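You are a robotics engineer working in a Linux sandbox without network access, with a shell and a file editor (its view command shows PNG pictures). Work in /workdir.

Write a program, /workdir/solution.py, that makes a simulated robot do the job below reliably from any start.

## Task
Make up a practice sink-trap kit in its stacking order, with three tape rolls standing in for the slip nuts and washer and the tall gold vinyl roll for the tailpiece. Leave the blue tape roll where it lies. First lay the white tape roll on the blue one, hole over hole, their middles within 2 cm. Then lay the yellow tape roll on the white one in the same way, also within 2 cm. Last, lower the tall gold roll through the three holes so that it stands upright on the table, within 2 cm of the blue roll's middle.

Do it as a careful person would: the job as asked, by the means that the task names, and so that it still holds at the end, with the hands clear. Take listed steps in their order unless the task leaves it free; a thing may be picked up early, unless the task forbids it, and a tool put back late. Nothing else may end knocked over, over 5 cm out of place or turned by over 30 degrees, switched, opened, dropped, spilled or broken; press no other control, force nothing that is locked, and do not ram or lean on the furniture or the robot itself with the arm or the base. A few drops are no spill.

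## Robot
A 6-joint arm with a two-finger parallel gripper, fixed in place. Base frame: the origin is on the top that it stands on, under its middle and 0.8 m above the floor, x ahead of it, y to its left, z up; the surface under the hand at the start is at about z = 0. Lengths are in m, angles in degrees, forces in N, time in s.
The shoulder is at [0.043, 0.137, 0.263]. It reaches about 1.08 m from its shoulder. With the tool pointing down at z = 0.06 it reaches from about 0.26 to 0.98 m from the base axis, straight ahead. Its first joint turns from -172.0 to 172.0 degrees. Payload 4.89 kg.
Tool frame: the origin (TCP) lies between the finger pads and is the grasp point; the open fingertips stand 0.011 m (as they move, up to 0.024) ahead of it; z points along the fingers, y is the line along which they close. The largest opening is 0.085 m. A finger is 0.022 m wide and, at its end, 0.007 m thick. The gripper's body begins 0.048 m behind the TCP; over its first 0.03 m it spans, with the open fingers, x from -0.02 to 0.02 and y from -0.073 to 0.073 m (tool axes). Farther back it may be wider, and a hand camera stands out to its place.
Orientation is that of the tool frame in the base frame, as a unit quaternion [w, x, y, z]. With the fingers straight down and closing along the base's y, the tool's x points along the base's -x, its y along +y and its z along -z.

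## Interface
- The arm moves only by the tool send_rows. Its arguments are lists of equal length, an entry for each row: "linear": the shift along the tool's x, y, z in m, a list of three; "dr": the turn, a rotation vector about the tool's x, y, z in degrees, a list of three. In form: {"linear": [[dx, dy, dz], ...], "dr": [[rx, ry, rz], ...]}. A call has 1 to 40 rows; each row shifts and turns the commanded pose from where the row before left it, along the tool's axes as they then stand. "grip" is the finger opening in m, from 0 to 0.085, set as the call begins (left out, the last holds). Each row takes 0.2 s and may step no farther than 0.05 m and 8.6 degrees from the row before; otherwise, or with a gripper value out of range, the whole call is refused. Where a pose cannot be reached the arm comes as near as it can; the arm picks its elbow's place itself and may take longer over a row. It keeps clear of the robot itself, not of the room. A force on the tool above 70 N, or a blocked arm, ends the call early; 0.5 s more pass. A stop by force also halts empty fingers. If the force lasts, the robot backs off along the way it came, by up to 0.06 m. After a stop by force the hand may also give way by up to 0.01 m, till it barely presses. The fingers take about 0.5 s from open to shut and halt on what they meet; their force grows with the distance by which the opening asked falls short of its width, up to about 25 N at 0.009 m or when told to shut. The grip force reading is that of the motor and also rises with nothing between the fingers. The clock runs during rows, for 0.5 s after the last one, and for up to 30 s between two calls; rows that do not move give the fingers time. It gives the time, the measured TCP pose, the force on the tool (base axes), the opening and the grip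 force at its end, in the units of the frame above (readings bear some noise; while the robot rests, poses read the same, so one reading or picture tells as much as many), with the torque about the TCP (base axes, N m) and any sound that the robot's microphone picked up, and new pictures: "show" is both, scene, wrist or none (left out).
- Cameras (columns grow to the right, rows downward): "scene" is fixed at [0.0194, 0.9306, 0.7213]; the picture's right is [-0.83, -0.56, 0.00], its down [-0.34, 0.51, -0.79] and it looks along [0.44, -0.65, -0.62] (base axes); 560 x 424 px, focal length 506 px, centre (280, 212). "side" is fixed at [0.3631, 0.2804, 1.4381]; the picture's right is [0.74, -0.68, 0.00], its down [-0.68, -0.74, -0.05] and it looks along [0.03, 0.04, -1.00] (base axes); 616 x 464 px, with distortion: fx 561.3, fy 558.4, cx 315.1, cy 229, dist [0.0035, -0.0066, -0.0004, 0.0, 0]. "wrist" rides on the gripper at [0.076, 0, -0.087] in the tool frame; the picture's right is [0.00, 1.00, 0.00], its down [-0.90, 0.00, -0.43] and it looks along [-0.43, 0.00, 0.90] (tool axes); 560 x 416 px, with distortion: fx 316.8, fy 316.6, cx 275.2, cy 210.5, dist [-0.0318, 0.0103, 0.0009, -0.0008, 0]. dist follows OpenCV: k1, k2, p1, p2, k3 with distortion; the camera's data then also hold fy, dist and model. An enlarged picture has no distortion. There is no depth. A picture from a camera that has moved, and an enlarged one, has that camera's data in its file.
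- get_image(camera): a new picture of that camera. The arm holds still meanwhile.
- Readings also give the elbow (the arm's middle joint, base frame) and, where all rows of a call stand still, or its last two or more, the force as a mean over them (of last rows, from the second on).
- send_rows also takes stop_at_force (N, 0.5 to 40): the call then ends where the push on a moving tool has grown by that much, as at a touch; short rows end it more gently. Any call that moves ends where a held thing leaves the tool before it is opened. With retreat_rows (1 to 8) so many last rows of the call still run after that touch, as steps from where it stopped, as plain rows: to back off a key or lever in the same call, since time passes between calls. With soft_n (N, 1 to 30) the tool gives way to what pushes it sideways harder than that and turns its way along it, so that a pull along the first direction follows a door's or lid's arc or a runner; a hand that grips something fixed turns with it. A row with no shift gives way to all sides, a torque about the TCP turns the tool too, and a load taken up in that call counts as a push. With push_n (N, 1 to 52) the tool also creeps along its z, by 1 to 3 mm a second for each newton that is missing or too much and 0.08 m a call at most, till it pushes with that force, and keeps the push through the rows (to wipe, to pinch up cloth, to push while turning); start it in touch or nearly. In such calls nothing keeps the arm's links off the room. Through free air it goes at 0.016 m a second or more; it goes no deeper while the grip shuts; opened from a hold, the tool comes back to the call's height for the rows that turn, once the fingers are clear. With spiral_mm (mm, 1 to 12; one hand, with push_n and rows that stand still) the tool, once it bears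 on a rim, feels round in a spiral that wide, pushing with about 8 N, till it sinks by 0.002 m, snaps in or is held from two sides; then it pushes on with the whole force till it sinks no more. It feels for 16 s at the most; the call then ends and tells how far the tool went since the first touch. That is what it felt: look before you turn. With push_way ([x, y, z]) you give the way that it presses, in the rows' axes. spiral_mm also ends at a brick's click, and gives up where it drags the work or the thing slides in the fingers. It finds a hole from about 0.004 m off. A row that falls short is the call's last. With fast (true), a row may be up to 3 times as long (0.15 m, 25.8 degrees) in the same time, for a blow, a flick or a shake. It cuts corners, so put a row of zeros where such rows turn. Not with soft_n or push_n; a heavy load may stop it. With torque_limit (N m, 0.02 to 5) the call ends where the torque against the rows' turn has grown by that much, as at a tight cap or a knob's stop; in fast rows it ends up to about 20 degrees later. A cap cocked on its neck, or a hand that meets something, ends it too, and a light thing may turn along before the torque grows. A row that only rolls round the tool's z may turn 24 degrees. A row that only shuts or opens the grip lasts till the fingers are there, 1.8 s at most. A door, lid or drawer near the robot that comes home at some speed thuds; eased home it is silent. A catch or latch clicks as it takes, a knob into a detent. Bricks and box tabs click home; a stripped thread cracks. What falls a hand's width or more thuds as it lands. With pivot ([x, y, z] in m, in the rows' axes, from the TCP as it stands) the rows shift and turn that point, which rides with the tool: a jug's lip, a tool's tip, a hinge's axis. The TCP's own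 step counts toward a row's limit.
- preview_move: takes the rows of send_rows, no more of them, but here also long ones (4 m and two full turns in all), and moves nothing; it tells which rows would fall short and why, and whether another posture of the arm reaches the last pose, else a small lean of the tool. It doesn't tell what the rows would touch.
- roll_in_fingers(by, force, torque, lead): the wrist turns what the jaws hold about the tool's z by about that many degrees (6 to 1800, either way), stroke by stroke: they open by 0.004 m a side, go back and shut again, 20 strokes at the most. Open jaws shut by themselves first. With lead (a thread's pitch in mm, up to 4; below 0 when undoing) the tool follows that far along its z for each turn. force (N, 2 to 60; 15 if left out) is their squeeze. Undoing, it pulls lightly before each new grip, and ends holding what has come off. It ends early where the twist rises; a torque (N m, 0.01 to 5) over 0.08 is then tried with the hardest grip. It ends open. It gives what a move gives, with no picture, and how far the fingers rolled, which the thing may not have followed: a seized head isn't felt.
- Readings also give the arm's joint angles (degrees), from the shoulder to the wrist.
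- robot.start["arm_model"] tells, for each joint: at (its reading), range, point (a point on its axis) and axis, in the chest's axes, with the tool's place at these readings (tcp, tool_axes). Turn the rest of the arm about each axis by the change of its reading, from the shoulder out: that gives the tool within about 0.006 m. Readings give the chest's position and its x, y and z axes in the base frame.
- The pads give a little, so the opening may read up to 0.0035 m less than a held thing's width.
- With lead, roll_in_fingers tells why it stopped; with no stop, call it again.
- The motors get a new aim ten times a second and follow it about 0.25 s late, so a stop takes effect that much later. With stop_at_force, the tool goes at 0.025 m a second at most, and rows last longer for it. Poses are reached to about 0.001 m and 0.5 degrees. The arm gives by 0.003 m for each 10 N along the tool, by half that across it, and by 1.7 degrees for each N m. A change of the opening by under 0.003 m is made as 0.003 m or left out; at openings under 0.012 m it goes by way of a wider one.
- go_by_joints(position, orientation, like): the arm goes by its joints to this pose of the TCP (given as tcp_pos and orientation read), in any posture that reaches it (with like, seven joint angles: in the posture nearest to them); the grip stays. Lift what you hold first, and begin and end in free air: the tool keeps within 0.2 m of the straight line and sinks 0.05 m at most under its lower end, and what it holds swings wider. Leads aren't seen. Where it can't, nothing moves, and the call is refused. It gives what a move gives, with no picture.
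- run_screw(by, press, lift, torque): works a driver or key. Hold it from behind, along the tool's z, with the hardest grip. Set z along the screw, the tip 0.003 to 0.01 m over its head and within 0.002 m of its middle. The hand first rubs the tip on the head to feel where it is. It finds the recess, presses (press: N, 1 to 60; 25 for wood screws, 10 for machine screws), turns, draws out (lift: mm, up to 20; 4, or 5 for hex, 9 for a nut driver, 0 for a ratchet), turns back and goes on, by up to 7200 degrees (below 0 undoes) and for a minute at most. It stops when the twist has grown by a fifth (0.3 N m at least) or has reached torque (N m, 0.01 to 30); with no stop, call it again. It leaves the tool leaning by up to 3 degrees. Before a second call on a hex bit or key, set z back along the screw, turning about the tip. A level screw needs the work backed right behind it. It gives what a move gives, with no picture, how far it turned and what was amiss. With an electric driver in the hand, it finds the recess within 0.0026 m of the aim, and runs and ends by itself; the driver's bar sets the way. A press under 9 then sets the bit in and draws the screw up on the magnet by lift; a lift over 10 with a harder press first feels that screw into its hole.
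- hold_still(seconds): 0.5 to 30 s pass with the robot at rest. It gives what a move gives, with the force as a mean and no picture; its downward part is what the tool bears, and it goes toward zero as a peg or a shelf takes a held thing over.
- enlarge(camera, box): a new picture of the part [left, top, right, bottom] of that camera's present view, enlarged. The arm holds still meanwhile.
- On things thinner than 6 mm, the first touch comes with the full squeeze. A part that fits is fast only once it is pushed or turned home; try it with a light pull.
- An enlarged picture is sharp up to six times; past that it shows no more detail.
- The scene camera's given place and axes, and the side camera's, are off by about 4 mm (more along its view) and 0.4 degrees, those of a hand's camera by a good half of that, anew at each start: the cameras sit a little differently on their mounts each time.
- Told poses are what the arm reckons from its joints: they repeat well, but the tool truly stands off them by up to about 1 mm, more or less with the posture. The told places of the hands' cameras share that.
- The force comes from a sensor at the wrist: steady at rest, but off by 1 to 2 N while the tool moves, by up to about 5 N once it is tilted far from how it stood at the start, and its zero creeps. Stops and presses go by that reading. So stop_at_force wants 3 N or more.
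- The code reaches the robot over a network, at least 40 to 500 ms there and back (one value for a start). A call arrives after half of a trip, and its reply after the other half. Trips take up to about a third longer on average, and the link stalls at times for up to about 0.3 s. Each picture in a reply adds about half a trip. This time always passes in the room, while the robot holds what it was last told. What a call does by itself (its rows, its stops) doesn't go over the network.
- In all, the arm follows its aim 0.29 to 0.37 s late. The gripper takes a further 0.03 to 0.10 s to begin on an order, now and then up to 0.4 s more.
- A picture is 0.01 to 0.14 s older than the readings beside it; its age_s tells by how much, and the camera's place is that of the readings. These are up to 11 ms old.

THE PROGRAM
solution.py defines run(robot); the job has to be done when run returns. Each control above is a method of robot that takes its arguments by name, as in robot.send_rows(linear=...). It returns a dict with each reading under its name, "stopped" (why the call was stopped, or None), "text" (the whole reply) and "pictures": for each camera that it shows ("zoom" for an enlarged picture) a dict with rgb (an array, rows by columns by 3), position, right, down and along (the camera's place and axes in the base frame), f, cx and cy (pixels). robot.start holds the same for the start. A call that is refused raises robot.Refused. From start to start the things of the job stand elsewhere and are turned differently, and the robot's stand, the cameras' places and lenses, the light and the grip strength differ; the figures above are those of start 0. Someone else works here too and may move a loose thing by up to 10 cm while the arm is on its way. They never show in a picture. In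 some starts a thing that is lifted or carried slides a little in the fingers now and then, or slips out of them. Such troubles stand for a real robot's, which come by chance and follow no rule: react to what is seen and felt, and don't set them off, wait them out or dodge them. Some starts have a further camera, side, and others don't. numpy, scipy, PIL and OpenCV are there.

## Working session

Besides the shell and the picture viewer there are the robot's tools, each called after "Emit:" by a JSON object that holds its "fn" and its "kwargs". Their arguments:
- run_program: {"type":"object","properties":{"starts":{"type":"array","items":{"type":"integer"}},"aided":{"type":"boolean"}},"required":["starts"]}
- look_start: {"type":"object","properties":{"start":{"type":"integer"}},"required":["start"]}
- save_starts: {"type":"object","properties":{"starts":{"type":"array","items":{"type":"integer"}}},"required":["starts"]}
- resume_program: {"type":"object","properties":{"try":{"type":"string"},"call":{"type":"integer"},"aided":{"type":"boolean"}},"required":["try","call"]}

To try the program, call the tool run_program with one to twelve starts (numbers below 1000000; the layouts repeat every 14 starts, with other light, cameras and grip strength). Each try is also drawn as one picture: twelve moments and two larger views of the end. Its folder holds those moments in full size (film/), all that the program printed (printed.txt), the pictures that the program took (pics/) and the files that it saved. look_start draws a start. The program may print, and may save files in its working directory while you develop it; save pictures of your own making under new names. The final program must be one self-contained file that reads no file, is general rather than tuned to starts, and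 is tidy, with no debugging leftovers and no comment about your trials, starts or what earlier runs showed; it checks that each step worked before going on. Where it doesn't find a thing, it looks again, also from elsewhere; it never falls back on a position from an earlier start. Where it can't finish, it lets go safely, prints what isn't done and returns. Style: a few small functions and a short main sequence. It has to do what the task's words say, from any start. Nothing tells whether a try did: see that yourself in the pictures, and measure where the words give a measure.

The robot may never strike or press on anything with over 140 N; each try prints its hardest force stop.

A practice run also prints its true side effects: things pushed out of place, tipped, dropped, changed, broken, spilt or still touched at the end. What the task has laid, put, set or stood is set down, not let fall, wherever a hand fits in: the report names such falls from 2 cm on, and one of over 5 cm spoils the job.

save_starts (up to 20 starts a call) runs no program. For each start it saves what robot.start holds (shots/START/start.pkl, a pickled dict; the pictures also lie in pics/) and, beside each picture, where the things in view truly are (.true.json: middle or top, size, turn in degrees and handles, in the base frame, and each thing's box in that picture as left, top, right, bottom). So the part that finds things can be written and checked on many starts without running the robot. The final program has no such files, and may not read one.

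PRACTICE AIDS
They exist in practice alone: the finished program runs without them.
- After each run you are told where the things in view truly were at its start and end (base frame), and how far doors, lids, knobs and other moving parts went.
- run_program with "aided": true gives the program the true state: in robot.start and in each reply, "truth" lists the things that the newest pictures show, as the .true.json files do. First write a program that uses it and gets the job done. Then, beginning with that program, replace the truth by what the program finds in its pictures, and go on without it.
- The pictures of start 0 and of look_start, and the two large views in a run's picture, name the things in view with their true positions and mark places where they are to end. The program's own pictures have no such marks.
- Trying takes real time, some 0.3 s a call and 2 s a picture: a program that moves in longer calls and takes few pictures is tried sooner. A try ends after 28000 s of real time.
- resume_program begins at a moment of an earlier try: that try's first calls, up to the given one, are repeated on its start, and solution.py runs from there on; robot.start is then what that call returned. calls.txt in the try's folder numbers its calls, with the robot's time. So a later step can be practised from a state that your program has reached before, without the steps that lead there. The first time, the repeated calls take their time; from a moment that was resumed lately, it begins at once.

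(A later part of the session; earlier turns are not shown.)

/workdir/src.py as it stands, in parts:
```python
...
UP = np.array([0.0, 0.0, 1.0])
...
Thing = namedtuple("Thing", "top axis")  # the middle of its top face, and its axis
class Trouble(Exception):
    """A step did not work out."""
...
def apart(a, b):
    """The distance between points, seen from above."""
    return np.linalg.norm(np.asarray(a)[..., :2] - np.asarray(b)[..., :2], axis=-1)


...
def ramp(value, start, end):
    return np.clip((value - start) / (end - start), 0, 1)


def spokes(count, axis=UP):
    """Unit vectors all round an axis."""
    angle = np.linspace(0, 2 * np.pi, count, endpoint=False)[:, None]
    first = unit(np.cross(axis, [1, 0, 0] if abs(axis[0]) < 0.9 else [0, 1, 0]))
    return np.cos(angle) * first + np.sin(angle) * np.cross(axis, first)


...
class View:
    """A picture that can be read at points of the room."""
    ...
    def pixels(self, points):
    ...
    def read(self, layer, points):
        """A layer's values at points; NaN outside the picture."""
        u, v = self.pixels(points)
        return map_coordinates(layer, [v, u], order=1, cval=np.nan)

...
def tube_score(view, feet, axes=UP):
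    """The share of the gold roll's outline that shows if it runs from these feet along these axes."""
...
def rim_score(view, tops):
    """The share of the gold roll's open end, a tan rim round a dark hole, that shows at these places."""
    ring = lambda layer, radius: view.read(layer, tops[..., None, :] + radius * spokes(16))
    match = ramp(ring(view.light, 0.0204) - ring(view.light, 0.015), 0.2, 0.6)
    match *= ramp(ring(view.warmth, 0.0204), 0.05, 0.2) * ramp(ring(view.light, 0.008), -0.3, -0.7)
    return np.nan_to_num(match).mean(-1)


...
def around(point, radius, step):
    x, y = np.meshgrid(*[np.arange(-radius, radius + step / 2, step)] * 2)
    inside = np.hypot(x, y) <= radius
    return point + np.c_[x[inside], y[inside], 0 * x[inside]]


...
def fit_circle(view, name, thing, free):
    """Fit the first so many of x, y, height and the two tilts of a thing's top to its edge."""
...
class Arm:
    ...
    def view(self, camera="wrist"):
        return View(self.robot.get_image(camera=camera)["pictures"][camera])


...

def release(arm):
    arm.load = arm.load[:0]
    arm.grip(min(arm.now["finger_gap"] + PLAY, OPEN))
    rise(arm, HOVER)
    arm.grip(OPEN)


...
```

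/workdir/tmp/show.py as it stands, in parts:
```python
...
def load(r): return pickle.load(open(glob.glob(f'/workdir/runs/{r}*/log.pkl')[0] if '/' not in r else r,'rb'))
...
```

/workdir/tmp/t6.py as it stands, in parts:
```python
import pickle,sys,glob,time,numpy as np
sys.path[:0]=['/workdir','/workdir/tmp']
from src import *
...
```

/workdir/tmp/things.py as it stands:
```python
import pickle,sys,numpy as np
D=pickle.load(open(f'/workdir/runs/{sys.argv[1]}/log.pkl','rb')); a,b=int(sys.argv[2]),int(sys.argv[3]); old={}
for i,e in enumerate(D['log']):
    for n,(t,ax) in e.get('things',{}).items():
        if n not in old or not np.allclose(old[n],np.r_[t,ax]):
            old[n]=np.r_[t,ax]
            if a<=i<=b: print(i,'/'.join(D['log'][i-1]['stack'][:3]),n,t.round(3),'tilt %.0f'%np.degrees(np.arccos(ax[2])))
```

```bash
cd /workdir && python3 tmp/show.py 010_start18 40 230 | cut -c1-230 | grep -v "travel/glide [^(]*$"
```

```text
42 52s survey/look_down/glide 0.620 -0.006 0.440 y  -4 l  2 g0.0853 F [0.0, -0.1, 0.1]  
51 67s assemble/pick/glide 0.382 0.472 0.076 y  36 l  0 g0.0443 F [-0.1, -0.1, 0.5]  
52 70s assemble/pick/feel_to 0.381 0.472 0.026 y  36 l  0 g0.0443 F [-0.3, 0.0, 0.5]  
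53 72s assemble/pick/grip 0.381 0.472 0.025 y  36 l  0 g0.0180 F [-0.1, -0.1, 0.4]   ('m', 0.408, 0.435, 0.013, 0)
54 75s assemble/pick/glide 0.382 0.472 0.136 y  36 l -0 g0.0180 F [0.3, 0.1, -1.2]   ('m', 0.409, 0.435, 0.123, 0)
56 79s assemble/peek/travel/glide 0.338 0.343 0.149 y  11 l  0 g0.0180 F [0.0, 0.3, -1.1]   ('m', 0.346, 0.298, 0.136, 0)
57 84s assemble/peek/travel/glide 0.430 0.071 0.249 y  37 l -0 g0.0180 F [-0.1, 0.1, -0.8]   ('m', 0.458, 0.034, 0.236, 0)
58 87s assemble/peek/travel/glide 0.502 0.057 0.225 y  20 l -0 g0.0180 F [0.1, 0.0, -0.7]   ('m', 0.518, 0.014, 0.212, 0)
62 91s assemble/set_down/travel/glide 0.452 0.109 0.121 y  60 l -0 g0.0180 F [0.2, 0.1, -0.8]   ('m', 0.492, 0.085, 0.108, 0)
63 98s assemble/set_down/feel_to 0.407 0.117 0.151 y  60 l -0 g0.0000 F [0.3, -0.1, -0.3]   ('m', 0.43, 0.122, 0.029, 18)
64 100s release/grip 0.407 0.117 0.150 y  60 l -0 g0.0259 F [0.0, -0.2, -0.1]  
65 102s release/rise/glide 0.407 0.116 0.261 y  60 l -0 g0.0259 F [0.1, -0.1, 0.0]  
66 104s release/grip 0.407 0.116 0.261 y  60 l -0 g0.0853 F [0.2, -0.2, -0.3]  
67 106s grip 0.407 0.116 0.261 y  60 l -0 g0.0853 F [0.0, -0.1, 0.0]  
71 111s survey/locate/look_down/glide 0.494 0.238 0.440 y  25 l  2 g0.0853 F [0.1, 0.1, 0.2]  
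76 118s survey/locate/look_down/glide 0.543 0.562 0.440 y  47 l  9 g0.0853 F [0.4, -0.3, 0.4]  
83 128s survey/search/locate/look_down/glide 0.493 0.183 0.440 y  19 l-17 g0.0853 F [0.0, -0.5, 0.3]  
93 141s assemble/pick/glide 0.442 0.166 0.093 y -24 l 10 g0.0436 F [-0.5, 0.4, 0.5]  
94 144s assemble/pick/feel_to 0.444 0.165 0.043 y -24 l 10 g0.0436 F [-0.3, -0.1, 0.6]  
95 146s assemble/pick/grip 0.444 0.165 0.043 y -24 l 10 g0.0169 F [-0.2, 0.6, 2.6]   ('m', 0.428, 0.123, 0.029, 18)
96 149s assemble/pick/glide 0.443 0.165 0.153 y -24 l  9 g0.0169 F [-0.2, 0.2, -1.2]   ('m', 0.427, 0.122, 0.138, 17)
98 155s assemble/peek/travel/glide 0.452 0.023 0.361 y -42 l  4 g0.0169 F [-0.2, 0.4, -0.5]   ('m', 0.422, -0.012, 0.347, 12)
99 158s assemble/peek/travel/glide 0.592 -0.027 0.393 y -34 l -5 g0.0169 F [-0.3, 0.1, -1.4]   ('m', 0.565, -0.063, 0.379, 3)
100 162s assemble/peek/travel/glide 0.596 0.048 0.212 y  -4 l -8 g0.0169 F [0.2, -0.6, -0.2]   ('m', 0.591, 0.002, 0.197, 2)
104 168s assemble/set_down/travel/glide 0.602 -0.009 0.396 y  -5 l -8 g0.0169 F [0.0, 0.0, -0.7]   ('m', 0.596, -0.054, 0.382, 2)
105 172s assemble/set_down/travel/glide 0.413 0.052 0.352 y  41 l -8 g0.0169 F [0.1, -0.4, -0.6]   ('m', 0.441, 0.016, 0.337, 1)
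107 182s assemble/set_down/feel_to 0.450 0.106 0.058 y  66 l -8 g0.0169 F [-0.4, 0.0, -0.4]   ('m', 0.491, 0.086, 0.043, 1)
108 184s assemble/set_down/feel_to 0.450 0.106 0.054 y  66 l -8 g0.0169 F [-0.3, 0.1, 0.9] stopped in row 7: the force on the tool changed by as much as was asked; the commanded pose now lies on the row's line, as far along as the
109 186s assemble/set_down/release/grip 0.450 0.106 0.054 y  66 l -8 g0.0432 F [-0.4, 0.2, 0.7]   ('m', 0.491, 0.086, 0.038, 0)
110 188s assemble/set_down/release/rise/glide 0.450 0.106 0.163 y  66 l -8 g0.0432 F [-0.2, -0.1, 0.1]  
111 190s assemble/set_down/release/grip 0.450 0.106 0.163 y  66 l -8 g0.0853 F [-0.1, -0.1, 0.2]  
119 205s assemble/pick/glide 0.624 0.668 0.076 y  30 l -0 g0.0439 F [0.3, 0.3, 0.4]  
120 208s assemble/pick/feel_to 0.624 0.668 0.025 y  30 l  0 g0.0439 F [0.1, 0.2, -0.1]  
121 210s assemble/pick/grip 0.624 0.668 0.025 y  30 l  0 g0.0184 F [0.0, 0.0, 0.5]   ('m', 0.647, 0.629, 0.013, 0)
122 213s assemble/pick/glide 0.624 0.668 0.136 y  30 l  0 g0.0184 F [-0.1, -0.4, -0.6]   ('m', 0.646, 0.629, 0.123, 0)
124 222s assemble/peek/travel/glide 0.466 0.346 0.418 y   8 l  0 g0.0184 F [0.0, 0.4, -1.0]   ('m', 0.473, 0.301, 0.405, 0)
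125 226s assemble/peek/travel/glide 0.450 0.152 0.406 y  -8 l  0 g0.0184 F [-0.1, 0.4, -0.5]   ('m', 0.443, 0.106, 0.393, 0)
126 230s assemble/peek/travel/glide 0.481 0.056 0.250 y -16 l  0 g0.0184 F [-0.1, 0.6, -0.6]   ('m', 0.468, 0.012, 0.237, 0)
130 233s assemble/set_down/travel/glide 0.451 0.080 0.243 y  -7 l -0 g0.0184 F [0.2, 0.1, -0.8]   ('m', 0.446, 0.034, 0.229, 1)
131 237s assemble/set_down/travel/glide 0.426 0.116 0.159 y  44 l -0 g0.0184 F [0.1, -0.3, -0.8]   ('m', 0.458, 0.082, 0.146, 0)
132 239s assemble/set_down/travel/glide 0.452 0.113 0.146 y  54 l  0 g0.0184 F [-0.5, 0.0, -0.8]   ('m', 0.49, 0.086, 0.133, 0)
133 246s assemble/set_down/feel_to 0.420 0.125 0.176 y  54 l -0 g0.0000 F [0.2, 0.2, 0.0]   ('m', 0.494, 0.085, 0.038, 0) ('m', 0.498, 0.086, 0.013, 0) ('m', 0.252, 0.193, 0.013, 180)
134 248s release/grip 0.420 0.125 0.176 y  54 l -0 g0.0259 F [0.3, 0.0, 0.1]  
135 250s release/rise/glide 0.420 0.124 0.287 y  54 l -0 g0.0259 F [-0.2, 0.1, -0.1]  
136 252s release/grip 0.420 0.124 0.287 y  54 l -0 g0.0853 F [-0.3, 0.0, 0.2]  
137 254s grip 0.420 0.124 0.287 y  54 l -0 g0.0853 F [-0.2, 0.2, 0.1]  
141 259s survey/locate/look_down/glide 0.494 0.238 0.440 y  25 l  2 g0.0850 F [0.4, -0.2, 0.4]  
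147 265s survey/search/locate/look_down/glide 0.365 0.359 0.440 y  46 l-22 g0.0850 F [-0.3, -0.1, 0.8]  
152 272s survey/locate/look_down/glide 0.514 0.122 0.440 y  11 l-10 g0.0850 F [0.3, -0.2, 0.1]  
159 281s assemble/pick/glide 0.247 0.238 0.078 y   6 l-12 g0.0443 F [0.1, -0.1, 0.3]  
160 284s assemble/pick/feel_to 0.247 0.238 0.027 y   6 l-12 g0.0443 F [-0.1, 0.1, 0.6]  
161 286s assemble/pick/grip 0.247 0.238 0.027 y   6 l-12 g0.0180 F [1.1, 0.2, 0.4]   ('m', 0.25, 0.193, 0.013, 180)
162 289s assemble/pick/glide 0.247 0.239 0.138 y   6 l-12 g0.0180 F [0.3, -0.2, -1.1]   ('m', 0.249, 0.194, 0.124, 180)
164 297s assemble/peek/travel/glide 0.407 0.159 0.179 y 154 l-12 g0.0180 F [-0.5, 0.0, -0.4]   ('m', 0.429, 0.199, 0.165, 180)
168 303s assemble/set_down/travel/glide 0.446 0.093 0.147 y  84 l-12 g0.0180 F [-0.4, 0.2, -0.2]   ('m', 0.491, 0.086, 0.133, 180)
169 308s assemble/set_down/feel_to 0.446 0.093 0.085 y  84 l-12 g0.0180 F [-0.2, -0.2, -0.4]   ('m', 0.491, 0.086, 0.07, 180)
170 311s assemble/set_down/feel_to 0.446 0.093 0.077 y  84 l-12 g0.0180 F [0.0, -0.5, 1.1] stopped in row 11: the force on the tool changed by as much as was asked; the commanded pose now lies on the row's line, as far along as th
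171 312s assemble/set_down/release/grip 0.446 0.093 0.077 y  84 l-12 g0.0443 F [0.0, -0.4, 0.4]  
172 315s assemble/set_down/release/rise/glide 0.446 0.093 0.187 y  84 l-12 g0.0443 F [-0.2, 0.0, 0.6]  
173 317s assemble/set_down/release/grip 0.446 0.094 0.187 y  84 l-12 g0.0853 F [-0.1, -0.5, 0.7]  
189 336s assemble/pick/glide 0.416 0.100 0.334 y   0 l -4 g0.0713 F [0.2, -0.5, 0.2]  
190 340s assemble/pick/feel_to 0.416 0.100 0.285 y  -0 l -4 g0.0713 F [0.1, -0.3, 0.7]  
191 342s assemble/pick/grip 0.416 0.100 0.285 y  -0 l -4 g0.0000 F [0.0, -0.5, 0.7]  
192 343s assemble/pick/release/grip 0.416 0.100 0.285 y  -0 l -4 g0.0259 F [0.0, -0.4, 0.6]  
193 346s assemble/pick/release/rise/glide 0.416 0.100 0.395 y  -0 l -4 g0.0259 F [0.0, -0.1, 0.6]  
194 348s assemble/pick/release/grip 0.416 0.100 0.395 y  -0 l -4 g0.0853 F [-0.1, -0.3, 0.4]  
195 349s grip 0.416 0.100 0.395 y  -0 l -4 g0.0853 F [0.1, -0.1, 0.1]  
199 354s survey/locate/look_down/glide 0.504 0.157 0.440 y  15 l-19 g0.0853 F [0.2, -0.3, 0.2]  
204 359s survey/locate/look_down/glide 0.515 0.124 0.440 y  11 l-10 g0.0853 F [0.2, -0.5, 0.1]  
216 369s assemble/pick/glide 0.414 0.083 0.334 y   0 l -4 g0.0713 F [0.6, 0.2, 0.2]  
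217 373s assemble/pick/feel_to 0.413 0.083 0.285 y  -0 l -4 g0.0713 F [-0.1, -0.1, 0.4]  
218 375s assemble/pick/grip 0.413 0.083 0.285 y  -0 l -4 g0.0000 F [0.2, -0.2, 0.7]  
219 376s assemble/pick/release/grip 0.413 0.083 0.285 y  -0 l -4 g0.0259 F [0.1, 0.3, 0.5]  
220 379s assemble/pick/release/rise/glide 0.413 0.084 0.394 y  -0 l -4 g0.0259 F [0.2, -0.2, 0.1]  
221 381s assemble/pick/release/grip 0.413 0.084 0.394 y  -0 l -4 g0.0853 F [0.1, -0.3, -0.2]  
222 383s grip 0.413 0.084 0.394 y  -0 l -4 g0.0853 F [0.0, 0.0, -0.2]  
226 387s survey/locate/look_down/glide 0.510 0.139 0.441 y  13 l-19 g0.0853 F [0.1, -0.7, 0.2]  
```

View /workdir/runs/010_start18/film.png

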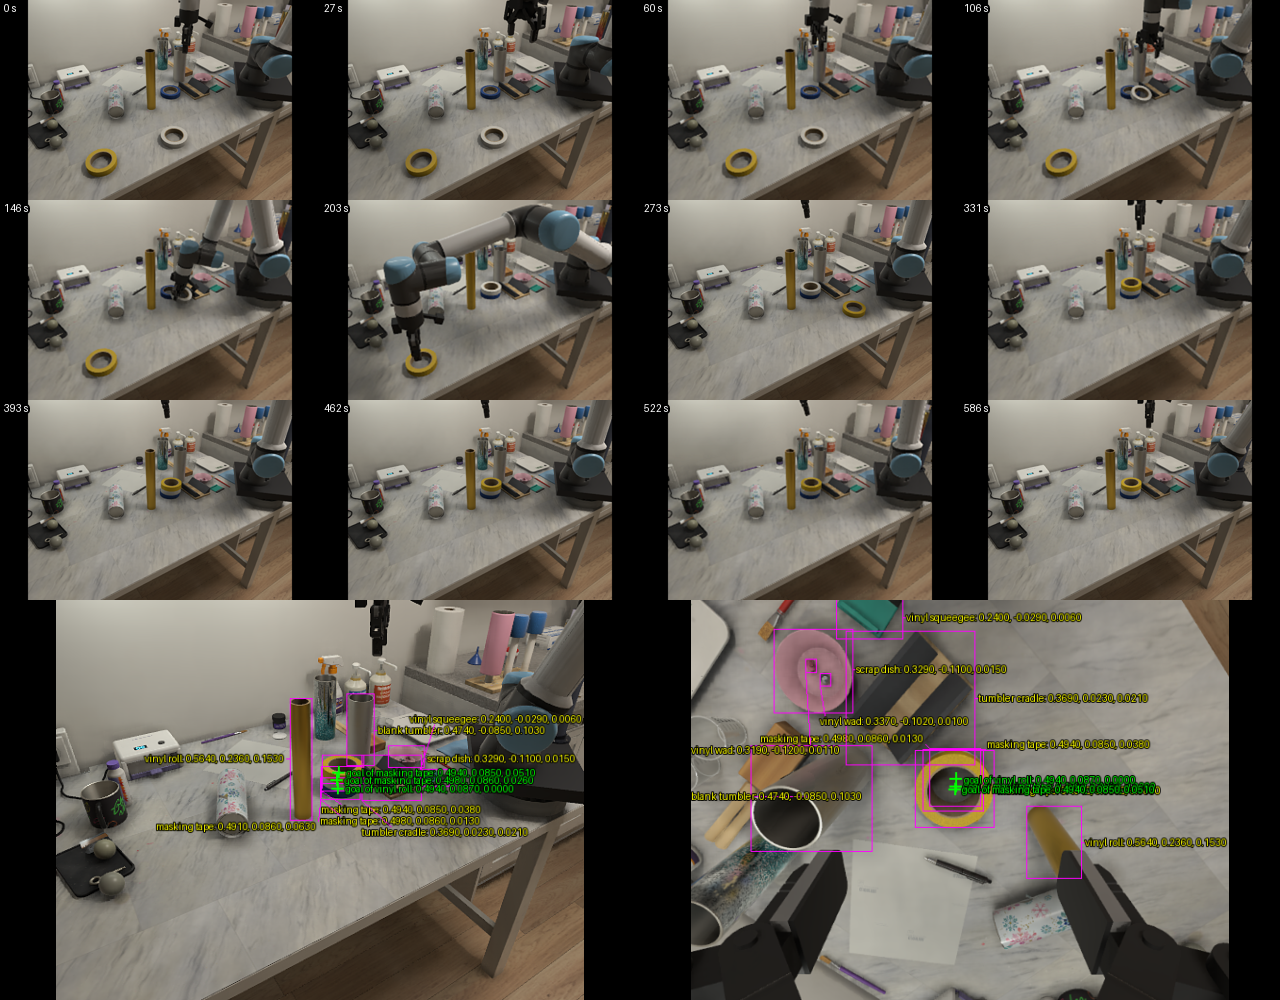

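```bash
cd /workdir && python3 tmp/things.py 010_start18 0 240; python3 tmp/show.py 010_start18 172 190 | cut -c1-200
```

```text
6 survey/search/<genexpr> gold [0.564 0.224 0.305] tilt 0
11 survey/search/locate gold [0.563 0.234 0.305] tilt 0
12 survey/search/<genexpr> yellow [0.647 0.625 0.025] tilt 0
17 survey/search/locate yellow [0.648 0.627 0.025] tilt 0
18 survey/search/<genexpr> white [0.407 0.436 0.025] tilt 0
23 survey/search/locate white [0.41  0.435 0.025] tilt 0
24 survey/search/<genexpr> blue [0.489 0.081 0.025] tilt 0
29 survey/search/locate blue [0.492 0.085 0.025] tilt 0
50 assemble/pick/view white [0.409 0.434 0.025] tilt 0
60 assemble/peek/view blue [0.492 0.086 0.025] tilt 0
73 survey/locate/look_down gold [0.562 0.234 0.305] tilt 0
78 survey/locate/look_down yellow [0.649 0.628 0.025] tilt 0
80 survey/search/<genexpr> white [0.424 0.125 0.025] tilt 0
85 survey/search/locate white [0.426 0.121 0.025] tilt 0
89 assemble/pick/view white [0.425 0.122 0.04 ] tilt 18
92 assemble/pick/view white [0.423 0.123 0.04 ] tilt 18
102 assemble/peek/view blue [0.492 0.085 0.025] tilt 0
109 assemble/set_down/feel_to white [0.492 0.085 0.05 ] tilt 0
113 assemble/view white [0.49  0.085 0.05 ] tilt 0
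118 assemble/pick/view yellow [0.647 0.627 0.025] tilt 0
128 assemble/peek/view white [0.488 0.084 0.05 ] tilt 0
143 survey/locate/look_down gold [0.563 0.234 0.305] tilt 0
144 survey/search/<genexpr> yellow [0.247 0.192 0.025] tilt 0
149 survey/search/locate yellow [0.252 0.191 0.025] tilt 0
154 survey/locate/look_down white [0.492 0.084 0.05 ] tilt 0
158 assemble/pick/view yellow [0.249 0.192 0.025] tilt 0
166 assemble/peek/view white [0.492 0.087 0.05 ] tilt 0
171 assemble/set_down/feel_to yellow [0.492 0.086 0.075] tilt 0
175 assemble/view yellow [0.49  0.086 0.075] tilt 0
180 assemble/pick/view gold [0.489 0.16  0.305] tilt 0
183 assemble/pick/view gold [0.451 0.124 0.305] tilt 0
186 assemble/pick/view gold [0.428 0.108 0.305] tilt 0
189 assemble/pick/view gold [0.416 0.099 0.305] tilt 0
201 survey/locate/look_down gold [0.475 0.115 0.305] tilt 0
206 survey/locate/look_down yellow [0.489 0.084 0.075] tilt 0
210 assemble/pick/view gold [0.444 0.091 0.305] tilt 0
213 assemble/pick/view gold [0.424 0.086 0.305] tilt 0
216 assemble/pick/view gold [0.414 0.084 0.305] tilt 0
228 survey/locate/look_down gold [0.478 0.107 0.305] tilt 0
233 survey/locate/look_down yellow [0.489 0.084 0.075] tilt 0
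237 assemble/pick/view gold [0.45  0.08  0.305] tilt 0
240 assemble/pick/view gold [0.427 0.084 0.305] tilt 0
172 315s assemble/set_down/release/rise/glide 0.446 0.093 0.187 y  84 l-12 g0.0443 F [-0.2, 0.0, 0.6]  
173 317s assemble/set_down/release/grip 0.446 0.094 0.187 y  84 l-12 g0.0853 F [-0.1, -0.5, 0.7]  
176 320s assemble/pick/travel/glide 0.466 0.141 0.326 y  63 l -9 g0.0853 F [0.1, -0.7, 0.4]  
177 324s assemble/pick/travel/glide 0.523 0.211 0.410 y  15 l -6 g0.0853 F [0.3, -0.4, 0.0]  
178 326s assemble/pick/travel/glide 0.562 0.234 0.394 y  12 l -4 g0.0853 F [0.0, -0.7, 0.0]  
181 329s assemble/pick/travel/glide 0.489 0.160 0.394 y   6 l -4 g0.0853 F [0.0, 0.0, 0.4]  
184 331s assemble/pick/travel/glide 0.451 0.124 0.394 y   0 l -4 g0.0853 F [0.3, -0.1, -0.1]  
187 334s assemble/pick/travel/glide 0.429 0.107 0.394 y  -0 l -4 g0.0853 F [0.5, -0.3, 0.1]  
189 336s assemble/pick/glide 0.416 0.100 0.334 y   0 l -4 g0.0713 F [0.2, -0.5, 0.2]  
190 340s assemble/pick/feel_to 0.416 0.100 0.285 y  -0 l -4 g0.0713 F [0.1, -0.3, 0.7]  
```

```bash
cd /workdir && cat > tmp/pic.py <<'E'
import pickle,sys,numpy as np,cv2
sys.path[:0]=['/workdir','/workdir/tmp']
D=pickle.load(open(f'/workdir/runs/{sys.argv[1]}/log.pkl','rb')); ims=[]
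for i in map(int,sys.argv[2:]):
    for c,p in D['log'][i]['pics'].items():
        im=np.zeros((464,616,3),'u1'); h,w=p['rgb'].shape[:2]; im[:h,:w]=p['rgb'][:464,:616,::-1]; cv2.putText(im,str(i),(5,20),0,.7,(0,255,255),2); ims.append(im)
while len(ims)%2: ims.append(0*ims[0])
cv2.imwrite('/workdir/tmp/a.png',np.vstack([np.hstack(ims[k:k+2]) for k in range(0,len(ims),2)]))
E
python3 tmp/pic.py 010_start18 179 182 142 200
cat > tmp/t10.py <<'E'
import pickle,sys,glob,numpy as np
sys.path[:0]=['/workdir','/workdir/tmp']
from src import *
# rim score at the true rim and best false one, for all wrist pictures with the tube standing near
for f in sorted(glob.glob('/workdir/runs/0[01]*/log.pkl')):
    if f.split('/')[-2]<'006': continue
    D=pickle.load(open(f,'rb')); D=D['log'] if isinstance(D,dict) else D; out=[]
    for i,e in enumerate(D):
        if e['call']!='get_image' or not e.get('pics') or 'wrist' not in e['pics'] or e['out']['finger_gap']<.07: continue
        t=[t for t in e['out'].get('truth',[]) if t['name']=='vinyl roll' and 'centre' in t]
        if not t or abs(t[0]['centre'][2]-.153)>.003: continue
        top=np.r_[t[0]['centre'][:2],.305]
        if apart(top,e['out']['tcp_pos'])>.11 or e['out']['tcp_pos'][2]<.36: continue
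        v=View(e['pics']['wrist']); pl=around(top,.13,.0025); sc=rim_score(v,pl); near=apart(pl,top)<.012
        k=np.where(~near)[0][sc[~near].argmax()]
        out.append('%d:%.2f/%.2f(t%.1f/%.1f)'%(i,sc[near].max(),sc[k],tube_score(v,top-.305*UP),tube_score(v,pl[k]-.305*UP)))
    print(f.split('/')[-2],*out[:9])
E
python3 tmp/t10.py
```

```text
Traceback (most recent call last):
  File "/workdir/tmp/t10.py", line 9, in <module>
    if e['call']!='get_image' or not e.get('pics') or 'wrist' not in e['pics'] or e['out']['finger_gap']<.07: continue
                                                                                  ~~~~~~~~^^^^^^^^^^^^^^
KeyError: 'finger_gap'
```

View /workdir/tmp/a.png

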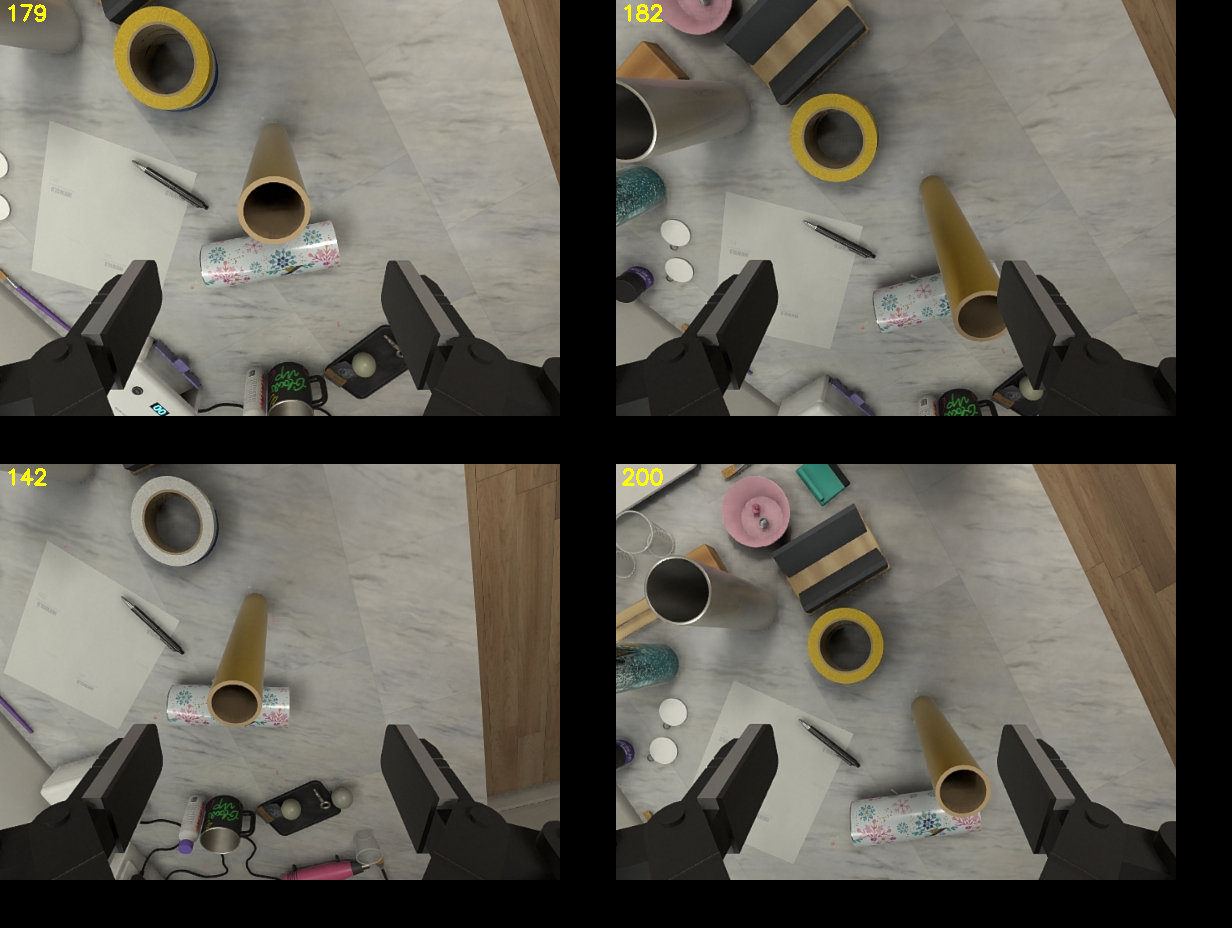

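```bash
cd /workdir && cat > tmp/t10a.py <<'E'
import pickle,sys,glob,numpy as np
sys.path[:0]=['/workdir','/workdir/tmp']
from src import *
S=[]
for f in sorted(glob.glob('/workdir/runs/0[01]*/log.pkl')):
    if f.split('/')[-2]<'006': continue
    D=pickle.load(open(f,'rb')); D=D['log'] if isinstance(D,dict) else D; last=None; n=0
    for i,e in enumerate(D):
        if 'finger_gap' in e['out']: last=e['out']
        if e['call']!='get_image' or not e.get('pics') or 'wrist' not in e['pics'] or last['finger_gap']<.06: continue
        t=[t for t in e['out'].get('truth',[]) if t['name']=='vinyl roll' and 'centre' in t]
        if not t or abs(t[0]['centre'][2]-.153)>.003: continue
        top=np.r_[t[0]['centre'][:2],.305]
        if apart(top,last['tcp_pos'])>.2 or last['tcp_pos'][2]<.36: continue
        u,v=View(e['pics']['wrist']).pixels(top)
        if not(40<u<520 and 40<v<290): continue
        if 'look_down' in e['stack']:
            n+=1
            if n>4: continue
        S.append((f.split('/')[-2],i,e['stack'][-3:],top,e['pics']['wrist']))
pickle.dump(S,open('/workdir/tmp/rims.pkl','wb')); print(len(S))
E
python3 tmp/t10a.py
cat > tmp/t10.py <<'E'
import pickle,sys,glob,numpy as np
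sys.path[:0]=['/workdir','/workdir/tmp']
from src import *
R=[]
for r,i,st,top,p in pickle.load(open('/workdir/tmp/rims.pkl','rb')):
    v=View(p); pl=around(top,.13,.0025); sc=rim_score(v,pl); near=apart(pl,top)<.008; far=apart(pl,top)>.02
    k=np.where(far)[0][sc[far].argmax()]; j=np.where(near)[0][sc[near].argmax()]
    c=fit_circle(v,'gold',Thing(pl[j],UP),2).top
    pr=lambda c,l:[np.nanmedian(v.read(l,c+r*spokes(32))) for r in (.008,.015,.0204,.026)]
    R.append((sc[j],sc[k],*pr(c,v.warmth),*pr(c,v.light),tube_score(v,c-.305*UP),1000*apart(c,top)))
    if sc[k]>sc[j]-.3 or sc[j]<.55: print(r,i,st[-2],'true %.2f false %.2f'%(sc[j],sc[k]),'false w',np.round(pr(pl[k],v.warmth),2),'tube %.2f/%.2f'%(R[-1][-2],tube_score(v,pl[k]-.305*UP)))
np.set_printoptions(precision=2,suppress=True,linewidth=200)
print('true false | w8 w15 w20 w26 | l8 l15 l20 l26 | tube err'); print(np.nanpercentile(R,[0,2,10,50,90,98,100],axis=0))
E
python3 tmp/t10.py
```

```text
138
007_start3 35 look_down true 0.31 false 0.11 false w [0.67 0.32 0.1  0.04] tube 0.63/0.00
007_start4 37 look_down true 0.38 false 0.31 false w [0.02 0.34 1.39 0.84] tube 0.71/0.00
007_start5 35 look_down true 0.75 false 0.47 false w [0.04 0.38 1.27 0.44] tube 0.69/0.06
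007_start6 5 look_down true 0.35 false 0.24 false w [-0.03 -0.03 -0.01 -0.  ] tube 0.29/0.00
008_start2 87 pick true 1.00 false 0.75 false w [ 0.13  0.36  1.27 -0.  ] tube 0.23/0.06
009_start5 26 look_down true 0.73 false 0.45 false w [0.03 0.33 1.24 0.91] tube 0.70/0.00
009_start7 99 pick true 1.00 false 0.81 false w [ 0.16  0.28  1.11 -0.01] tube 0.15/0.00
010_start14 217 pick true 1.00 false 0.74 false w [0.1  0.34 1.06 0.28] tube 0.05/0.06
010_start14 269 pick true 1.00 false 1.00 false w [0.38 0.42 1.03 0.05] tube 0.15/0.06
010_start14 275 pick true 1.00 false 1.00 false w [0.35 0.42 1.03 0.02] tube 0.22/0.07
010_start15 179 pick true 1.00 false 0.77 false w [0.35 0.38 1.42 0.04] tube 0.20/0.06
010_start17 23 look_down true 0.32 false 0.12 false w [0.55 0.21 0.09 0.03] tube 0.60/0.00
010_start18 28 look_down true 0.25 false 0.31 false w [0.02 0.32 1.43 0.71] tube 0.71/0.02
010_start18 179 pick true 1.00 false 1.00 false w [0.1  0.31 1.15 0.1 ] tube 0.13/0.17
true false | w8 w15 w20 w26 | l8 l15 l20 l26 | tube err
[[ 0.25  0.11  0.    0.02  0.05 -0.04 -3.17 -1.95 -0.37 -0.66  0.03  0.38]
 [ 0.34  0.13  0.02  0.03  0.07 -0.02 -2.58 -1.83 -0.29 -0.39  0.07  0.77]
 [ 0.98  0.18  0.37  0.39  0.32 -0.01 -1.56 -1.43 -0.1  -0.28  0.15  1.28]
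 [ 1.    0.31  0.42  0.42  0.35  0.   -1.06 -1.07 -0.02 -0.07  0.48  2.94]
 [ 1.    0.52  0.48  0.46  0.38  0.03 -0.9  -0.87  0.03  0.15  0.82  4.74]
 [ 1.    0.86  0.68  0.49  0.39  0.26 -0.84 -0.82  0.05  0.23  0.94  6.36]
 [ 1.    1.    0.77  0.54  0.4   0.48 -0.76 -0.79  0.1   0.29  0.96  6.63]]
```

```bash
cd /workdir && python3 - <<'E'
s=open('src.py').read()
def rep(a,b):
    global s
    assert s.count(a)==1,(s.count(a),a); s=s.replace(a,b)
rep('''    match = ramp(ring(view.light, 0.0204) - ring(view.light, 0.015), 0.2, 0.6)
    match *= ramp(ring(view.warmth, 0.0204), 0.05, 0.2) * ramp(ring(view.light, 0.008), -0.3, -0.7)
''','''    warmth = ring(view.warmth, 0.0204)
    match = ramp(ring(view.light, 0.0204) - ring(view.light, 0.015), 0.2, 0.6)
    match *= ramp(warmth, 0.05, 0.2) * ramp(warmth, 0.75, 0.55) * ramp(ring(view.light, 0.008), -0.3, -0.7)
''')
rep('''        release(arm)
        raise Trouble(f"the fingers did not shut on the {name} roll")''','''        release(arm)
        del table.things[name]
        raise Trouble(f"the fingers did not shut on the {name} roll")''')
open('src.py','w').write(s)
E
python3 tmp/t10.py; python3 tmp/show.py 010_start14 100 296 | cut -c1-210 | grep -v "look_down\|release"; python3 tmp/things.py 010_start14 100 300
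```

```text
007_start3 35 look_down true 0.31 false 0.11 false w [0.67 0.32 0.1  0.04] tube 0.63/0.00
007_start4 37 look_down true 0.38 false 0.16 false w [-0.    0.02  0.03  0.02] tube 0.71/0.00
007_start6 5 look_down true 0.35 false 0.24 false w [-0.03 -0.03 -0.01 -0.  ] tube 0.29/0.00
010_start17 23 look_down true 0.32 false 0.12 false w [0.55 0.21 0.09 0.03] tube 0.60/0.00
010_start18 28 look_down true 0.25 false 0.11 false w [0.04 0.05 0.06 0.07] tube 0.71/0.00
true false | w8 w15 w20 w26 | l8 l15 l20 l26 | tube err
[[ 0.25  0.11  0.    0.02  0.05 -0.04 -3.17 -1.95 -0.37 -0.66  0.03  0.38]
 [ 0.34  0.12  0.02  0.03  0.07 -0.02 -2.58 -1.83 -0.29 -0.39  0.07  0.77]
 [ 0.98  0.15  0.37  0.39  0.32 -0.01 -1.56 -1.43 -0.1  -0.28  0.15  1.28]
 [ 1.    0.26  0.42  0.42  0.35  0.   -1.06 -1.07 -0.02 -0.07  0.48  2.94]
 [ 1.    0.36  0.48  0.46  0.38  0.03 -0.9  -0.87  0.03  0.15  0.82  4.74]
 [ 1.    0.38  0.68  0.49  0.39  0.26 -0.84 -0.82  0.05  0.23  0.94  6.36]
 [ 1.    0.43  0.77  0.54  0.4   0.48 -0.76 -0.79  0.1   0.29  0.96  6.63]]
104 201s assemble/pick/travel/glide 0.707 0.517 0.138 y  24 l  0 g0.0848 F [-0.6, -1.1, 0.6]  
108 206s assemble/pick/travel/glide 0.703 0.513 0.136 y  18 l -0 g0.0848 F [0.5, -0.2, 0.5]  
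111 210s assemble/pick/glide 0.703 0.513 0.076 y  18 l  0 g0.0440 F [-0.5, 0.4, 1.0]  
112 213s assemble/pick/feel_to 0.702 0.513 0.026 y  18 l -0 g0.0440 F [0.2, -0.4, 1.1]  
113 215s assemble/pick/grip 0.702 0.513 0.026 y  18 l -0 g0.0176 F [0.9, -1.0, 1.5]   ('m', 0.688, 0.556, 0.013, 0)
114 218s assemble/pick/glide 0.703 0.513 0.136 y  18 l  0 g0.0176 F [-0.1, -0.1, -0.5]   ('m', 0.688, 0.556, 0.122, 1)
116 225s assemble/peek/travel/glide 0.600 0.268 0.200 y  12 l  0 g0.0176 F [0.1, 0.3, -0.4]   ('m', 0.59, 0.313, 0.186, 0)
120 230s assemble/peek/travel/glide 0.585 0.278 0.200 y  36 l -0 g0.0176 F [-0.8, 0.4, -1.0]   ('m', 0.558, 0.315, 0.186, 0)
124 235s assemble/set_down/travel/glide 0.596 0.191 0.145 y  36 l  0 g0.0176 F [-0.5, -0.1, 0.3]   ('m', 0.569, 0.229, 0.131, 0)
125 244s assemble/set_down/feel_to 0.590 0.140 0.175 y  36 l  0 g0.0000 F [-0.7, 0.4, -0.7]   ('m', 0.563, 0.145, 0.041, 34)
129 253s grip 0.590 0.140 0.286 y  36 l  0 g0.0851 F [-0.1, -0.4, 0.8]  
154 292s assemble/pick/travel/glide 0.563 0.089 0.138 y -18 l-12 g0.0851 F [-0.5, -0.3, 1.0]  
157 296s assemble/pick/travel/glide 0.542 0.098 0.164 y -30 l -0 g0.0851 F [-1.1, -0.2, 0.1]  
160 303s assemble/pick/travel/glide 0.595 0.110 0.168 y  48 l  6 g0.0851 F [-0.7, -0.2, 0.7]  
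163 307s assemble/pick/glide 0.602 0.110 0.102 y  48 l  5 g0.0448 F [-0.6, -0.2, 0.4]  
164 310s assemble/pick/feel_to 0.602 0.110 0.053 y  48 l  4 g0.0448 F [-0.8, -0.2, 1.3]  
165 313s assemble/pick/grip 0.602 0.110 0.053 y  48 l  4 g0.0196 F [-0.8, -1.0, 2.4]   ('m', 0.567, 0.232, 0.038, 0) ('m', 0.569, 0.142, 0.041, 33)
166 316s assemble/pick/glide 0.602 0.109 0.163 y  48 l  5 g0.0196 F [-0.5, -0.3, -0.1]   ('m', 0.57, 0.142, 0.15, 34)
168 320s assemble/peek/travel/glide 0.623 0.294 0.183 y  30 l-16 g0.0000 F [-1.9, -0.1, 0.6] stopped in row 14: the held thing left the tool; the commanded pose is now the measured one  ('m', 0.587, 0.333, 0.04
172 329s grip 0.622 0.294 0.293 y  30 l-16 g0.0848 F [-1.1, 0.5, 0.1]  
191 360s assemble/pick/travel/glide 0.564 0.375 0.137 y  42 l -4 g0.0848 F [-1.1, -0.6, 1.1]  
194 365s assemble/pick/travel/glide 0.549 0.360 0.145 y  66 l-14 g0.0848 F [0.0, -0.5, -0.2]  
197 368s assemble/pick/glide 0.549 0.358 0.086 y  66 l-14 g0.0445 F [-0.5, -0.1, 0.9]  
198 372s assemble/pick/feel_to 0.548 0.358 0.035 y  66 l-14 g0.0445 F [-0.5, -0.8, 0.5]  
199 375s assemble/pick/grip 0.548 0.359 0.036 y  66 l-14 g0.0171 F [-0.3, -0.2, 0.5]  
200 378s assemble/pick/glide 0.549 0.359 0.146 y  66 l-13 g0.0165 F [-1.2, -0.2, -1.3]   ('m', 0.567, 0.228, 0.038, 0) ('m', 0.589, 0.337, 0.13, 14)
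202 386s assemble/peek/travel/glide 0.579 0.178 0.200 y -42 l -0 g0.0165 F [-0.8, -0.4, -0.9]   ('m', 0.548, 0.144, 0.183, 0)
206 391s assemble/set_down/travel/glide 0.599 0.261 0.146 y -42 l -0 g0.0165 F [-0.7, -0.9, -0.7]   ('m', 0.568, 0.227, 0.129, 0)
207 397s assemble/set_down/feel_to 0.599 0.261 0.083 y -42 l  0 g0.0165 F [-1.2, -0.7, -0.1]   ('m', 0.568, 0.227, 0.066, 0)
208 399s assemble/set_down/feel_to 0.599 0.261 0.079 y -42 l  0 g0.0165 F [-0.7, -1.0, 0.3] stopped in row 7: the force on the tool changed by as much as was asked; the commanded pose now lies on the row's line
214 412s assemble/pick/travel/glide 0.497 0.236 0.356 y -71 l -6 g0.0851 F [-0.5, -0.7, 0.2]  
215 414s assemble/pick/travel/glide 0.430 0.222 0.430 y -57 l -6 g0.0851 F [-0.1, -0.8, -0.1]  
216 417s assemble/pick/travel/glide 0.350 0.226 0.393 y -60 l-12 g0.0851 F [-0.7, 0.4, 1.1]  
218 420s assemble/pick/glide 0.348 0.223 0.333 y -60 l-12 g0.0711 F [0.0, -0.8, 0.8]  
219 424s assemble/pick/feel_to 0.348 0.223 0.283 y -60 l-12 g0.0711 F [-1.0, -0.6, 0.3]  
220 426s assemble/pick/grip 0.348 0.223 0.283 y -60 l-12 g0.0448 F [-1.0, -0.7, 0.8]  
221 429s assemble/pick/glide 0.348 0.223 0.393 y -60 l-12 g0.0448 F [-0.5, -0.6, -1.6]   ('v', 0.346, 0.227, 0.262, 1)
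223 432s assemble/peek/travel/glide 0.433 0.235 0.392 y -34 l-12 g0.0000 F [-0.9, -0.7, -0.1] stopped in row 8: the held thing left the tool; the commanded pose is now the measured one  ('v', 0.389, 0.235, 0.15
224 434s grip 0.433 0.235 0.392 y -34 l-12 g0.0851 F [-0.9, -0.4, -0.2]  
238 459s assemble/pick/travel/glide 0.392 0.233 0.390 y  78 l 24 g0.0851 F [-0.1, -0.8, 0.6]  
240 462s assemble/pick/glide 0.392 0.236 0.331 y  78 l 24 g0.0711 F [-0.7, -1.0, 0.3]  
241 466s assemble/pick/feel_to 0.392 0.236 0.281 y  78 l 24 g0.0711 F [0.2, -0.8, 0.8]  
242 468s assemble/pick/grip 0.392 0.235 0.282 y  78 l 24 g0.0423 F [0.1, -0.6, 3.6]   ('v', 0.392, 0.235, 0.153, 0)
243 471s assemble/pick/glide 0.392 0.234 0.390 y  78 l 24 g0.0423 F [-0.4, -0.8, -1.5]   ('v', 0.392, 0.234, 0.261, 0)
245 477s assemble/peek/travel/glide 0.569 0.227 0.391 y   6 l 24 g0.0423 F [0.6, -0.8, -0.8]   ('v', 0.567, 0.227, 0.262, 1)
248 484s put_aside/set_down/travel/glide 0.410 0.440 0.391 y  36 l 24 g0.0423 F [0.3, -0.9, -1.1]   ('v', 0.409, 0.439, 0.261, 0)
250 492s put_aside/set_down/feel_to 0.411 0.441 0.287 y  36 l 24 g0.0423 F [0.3, -0.7, -0.6]   ('v', 0.412, 0.439, 0.158, 1)
251 495s put_aside/set_down/feel_to 0.412 0.441 0.282 y  36 l 24 g0.0423 F [0.3, -1.6, 1.2] stopped in row 8: the force on the tool changed by as much as was asked; the commanded pose now lies on the row's line
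255 504s grip 0.412 0.441 0.391 y  36 l 24 g0.0851 F [0.3, -1.3, -0.8]  
268 526s assemble/pick/travel/glide 0.413 0.438 0.396 y  36 l  0 g0.0851 F [-1.0, -0.1, 1.0]  
271 531s assemble/pick/travel/glide 0.446 0.319 0.390 y  12 l-32 g0.0851 F [-1.0, 0.5, -0.2]  
274 536s assemble/pick/travel/glide 0.414 0.434 0.394 y  36 l  0 g0.0851 F [-0.5, -0.4, -0.1]  
276 539s assemble/pick/glide 0.414 0.439 0.335 y  36 l -0 g0.0711 F [-0.6, 0.1, 0.3]  
277 543s assemble/pick/feel_to 0.414 0.438 0.284 y  36 l -0 g0.0711 F [-0.6, -0.3, 1.1]  
278 545s assemble/pick/grip 0.414 0.438 0.285 y  36 l -0 g0.0423 F [-1.4, -0.2, 1.0]  
279 548s assemble/pick/glide 0.413 0.439 0.394 y  36 l -0 g0.0417 F [-1.2, -0.5, -1.6]   ('v', 0.413, 0.439, 0.262, 1)
281 554s assemble/peek/travel/glide 0.569 0.226 0.395 y   6 l  0 g0.0417 F [-0.9, -0.1, -1.9]   ('v', 0.569, 0.227, 0.263, 1)
284 557s assemble/set_down/travel/glide 0.569 0.226 0.395 y   6 l -0 g0.0417 F [-0.8, 0.2, -1.0]  
286 566s assemble/set_down/feel_to 0.569 0.226 0.290 y   6 l  0 g0.0417 F [-0.8, -0.1, -0.8]   ('v', 0.57, 0.227, 0.158, 1)
287 568s assemble/set_down/feel_to 0.569 0.226 0.285 y   6 l  0 g0.0417 F [0.1, 0.2, 1.0] stopped in row 8: the force on the tool changed by as much as was asked; the commanded pose now lies on the row's line, 
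292 578s rise/glide 0.569 0.226 0.445 y   6 l  0 g0.0851 F [-0.8, -0.5, 0.1]  
103 assemble/view white [0.567 0.23  0.05 ] tilt 0
106 assemble/pick/view yellow [0.688 0.558 0.025] tilt 0
107 assemble/pick/watch_tube gold [0.316 0.192 0.305] tilt 0
110 assemble/pick/view yellow [0.688 0.558 0.025] tilt 0
118 assemble/peek/view white [0.57 0.23 0.05] tilt 0
119 assemble/watch_tube/view gold [0.353 0.23  0.305] tilt 0
122 assemble/peek/view white [0.569 0.231 0.05 ] tilt 0
135 survey/locate/look_down gold [0.35  0.226 0.305] tilt 0
142 survey/search/<genexpr> yellow [0.576 0.125 0.025] tilt 0
147 survey/search/locate yellow [0.574 0.135 0.025] tilt 0
152 survey/locate/look_down white [0.568 0.229 0.05 ] tilt 0
156 assemble/pick/view yellow [0.562 0.14  0.048] tilt 32
159 assemble/pick/view yellow [0.559 0.141 0.054] tilt 22
162 assemble/pick/view yellow [0.565 0.14  0.048] tilt 21
178 survey/locate/look_down gold [0.35  0.226 0.305] tilt 0
179 survey/search/<genexpr> yellow [0.589 0.336 0.025] tilt 0
184 survey/search/locate yellow [0.596 0.34  0.025] tilt 0
189 survey/locate/look_down white [0.569 0.228 0.05 ] tilt 0
193 assemble/pick/view yellow [0.592 0.34  0.034] tilt 13
196 assemble/pick/view yellow [0.591 0.34  0.034] tilt 14
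204 assemble/peek/view white [0.568 0.224 0.05 ] tilt 0
209 assemble/set_down/feel_to yellow [0.568 0.226 0.075] tilt 0
213 assemble/view yellow [0.571 0.225 0.075] tilt 0
218 assemble/pick/view gold [0.348 0.223 0.305] tilt 0
226 survey/search/<genexpr> gold [0.387 0.239 0.305] tilt 0
231 survey/search/locate gold [0.392 0.235 0.305] tilt 0
236 survey/locate/look_down yellow [0.57  0.227 0.075] tilt 0
240 assemble/pick/view gold [0.392 0.235 0.305] tilt 0
252 put_aside/set_down/feel_to gold [0.41  0.44  0.305] tilt 0
261 survey/locate/look_down gold [0.412 0.438 0.305] tilt 0
266 survey/locate/look_down yellow [0.57  0.227 0.075] tilt 0
270 assemble/pick/view gold [0.446 0.319 0.305] tilt 0
273 assemble/pick/view gold [0.414 0.434 0.305] tilt 0
276 assemble/pick/view gold [0.414 0.438 0.305] tilt 0
283 assemble/peek/view yellow [0.571 0.226 0.075] tilt 0
288 assemble/set_down/feel_to gold [0.569 0.226 0.305] tilt 0
292 assemble/view gold [0.575 0.223 0.305] tilt 0
```

```bash
cd /workdir && python3 tmp/pic.py 010_start14 106 118 246 161
```

```text
(no output)
```

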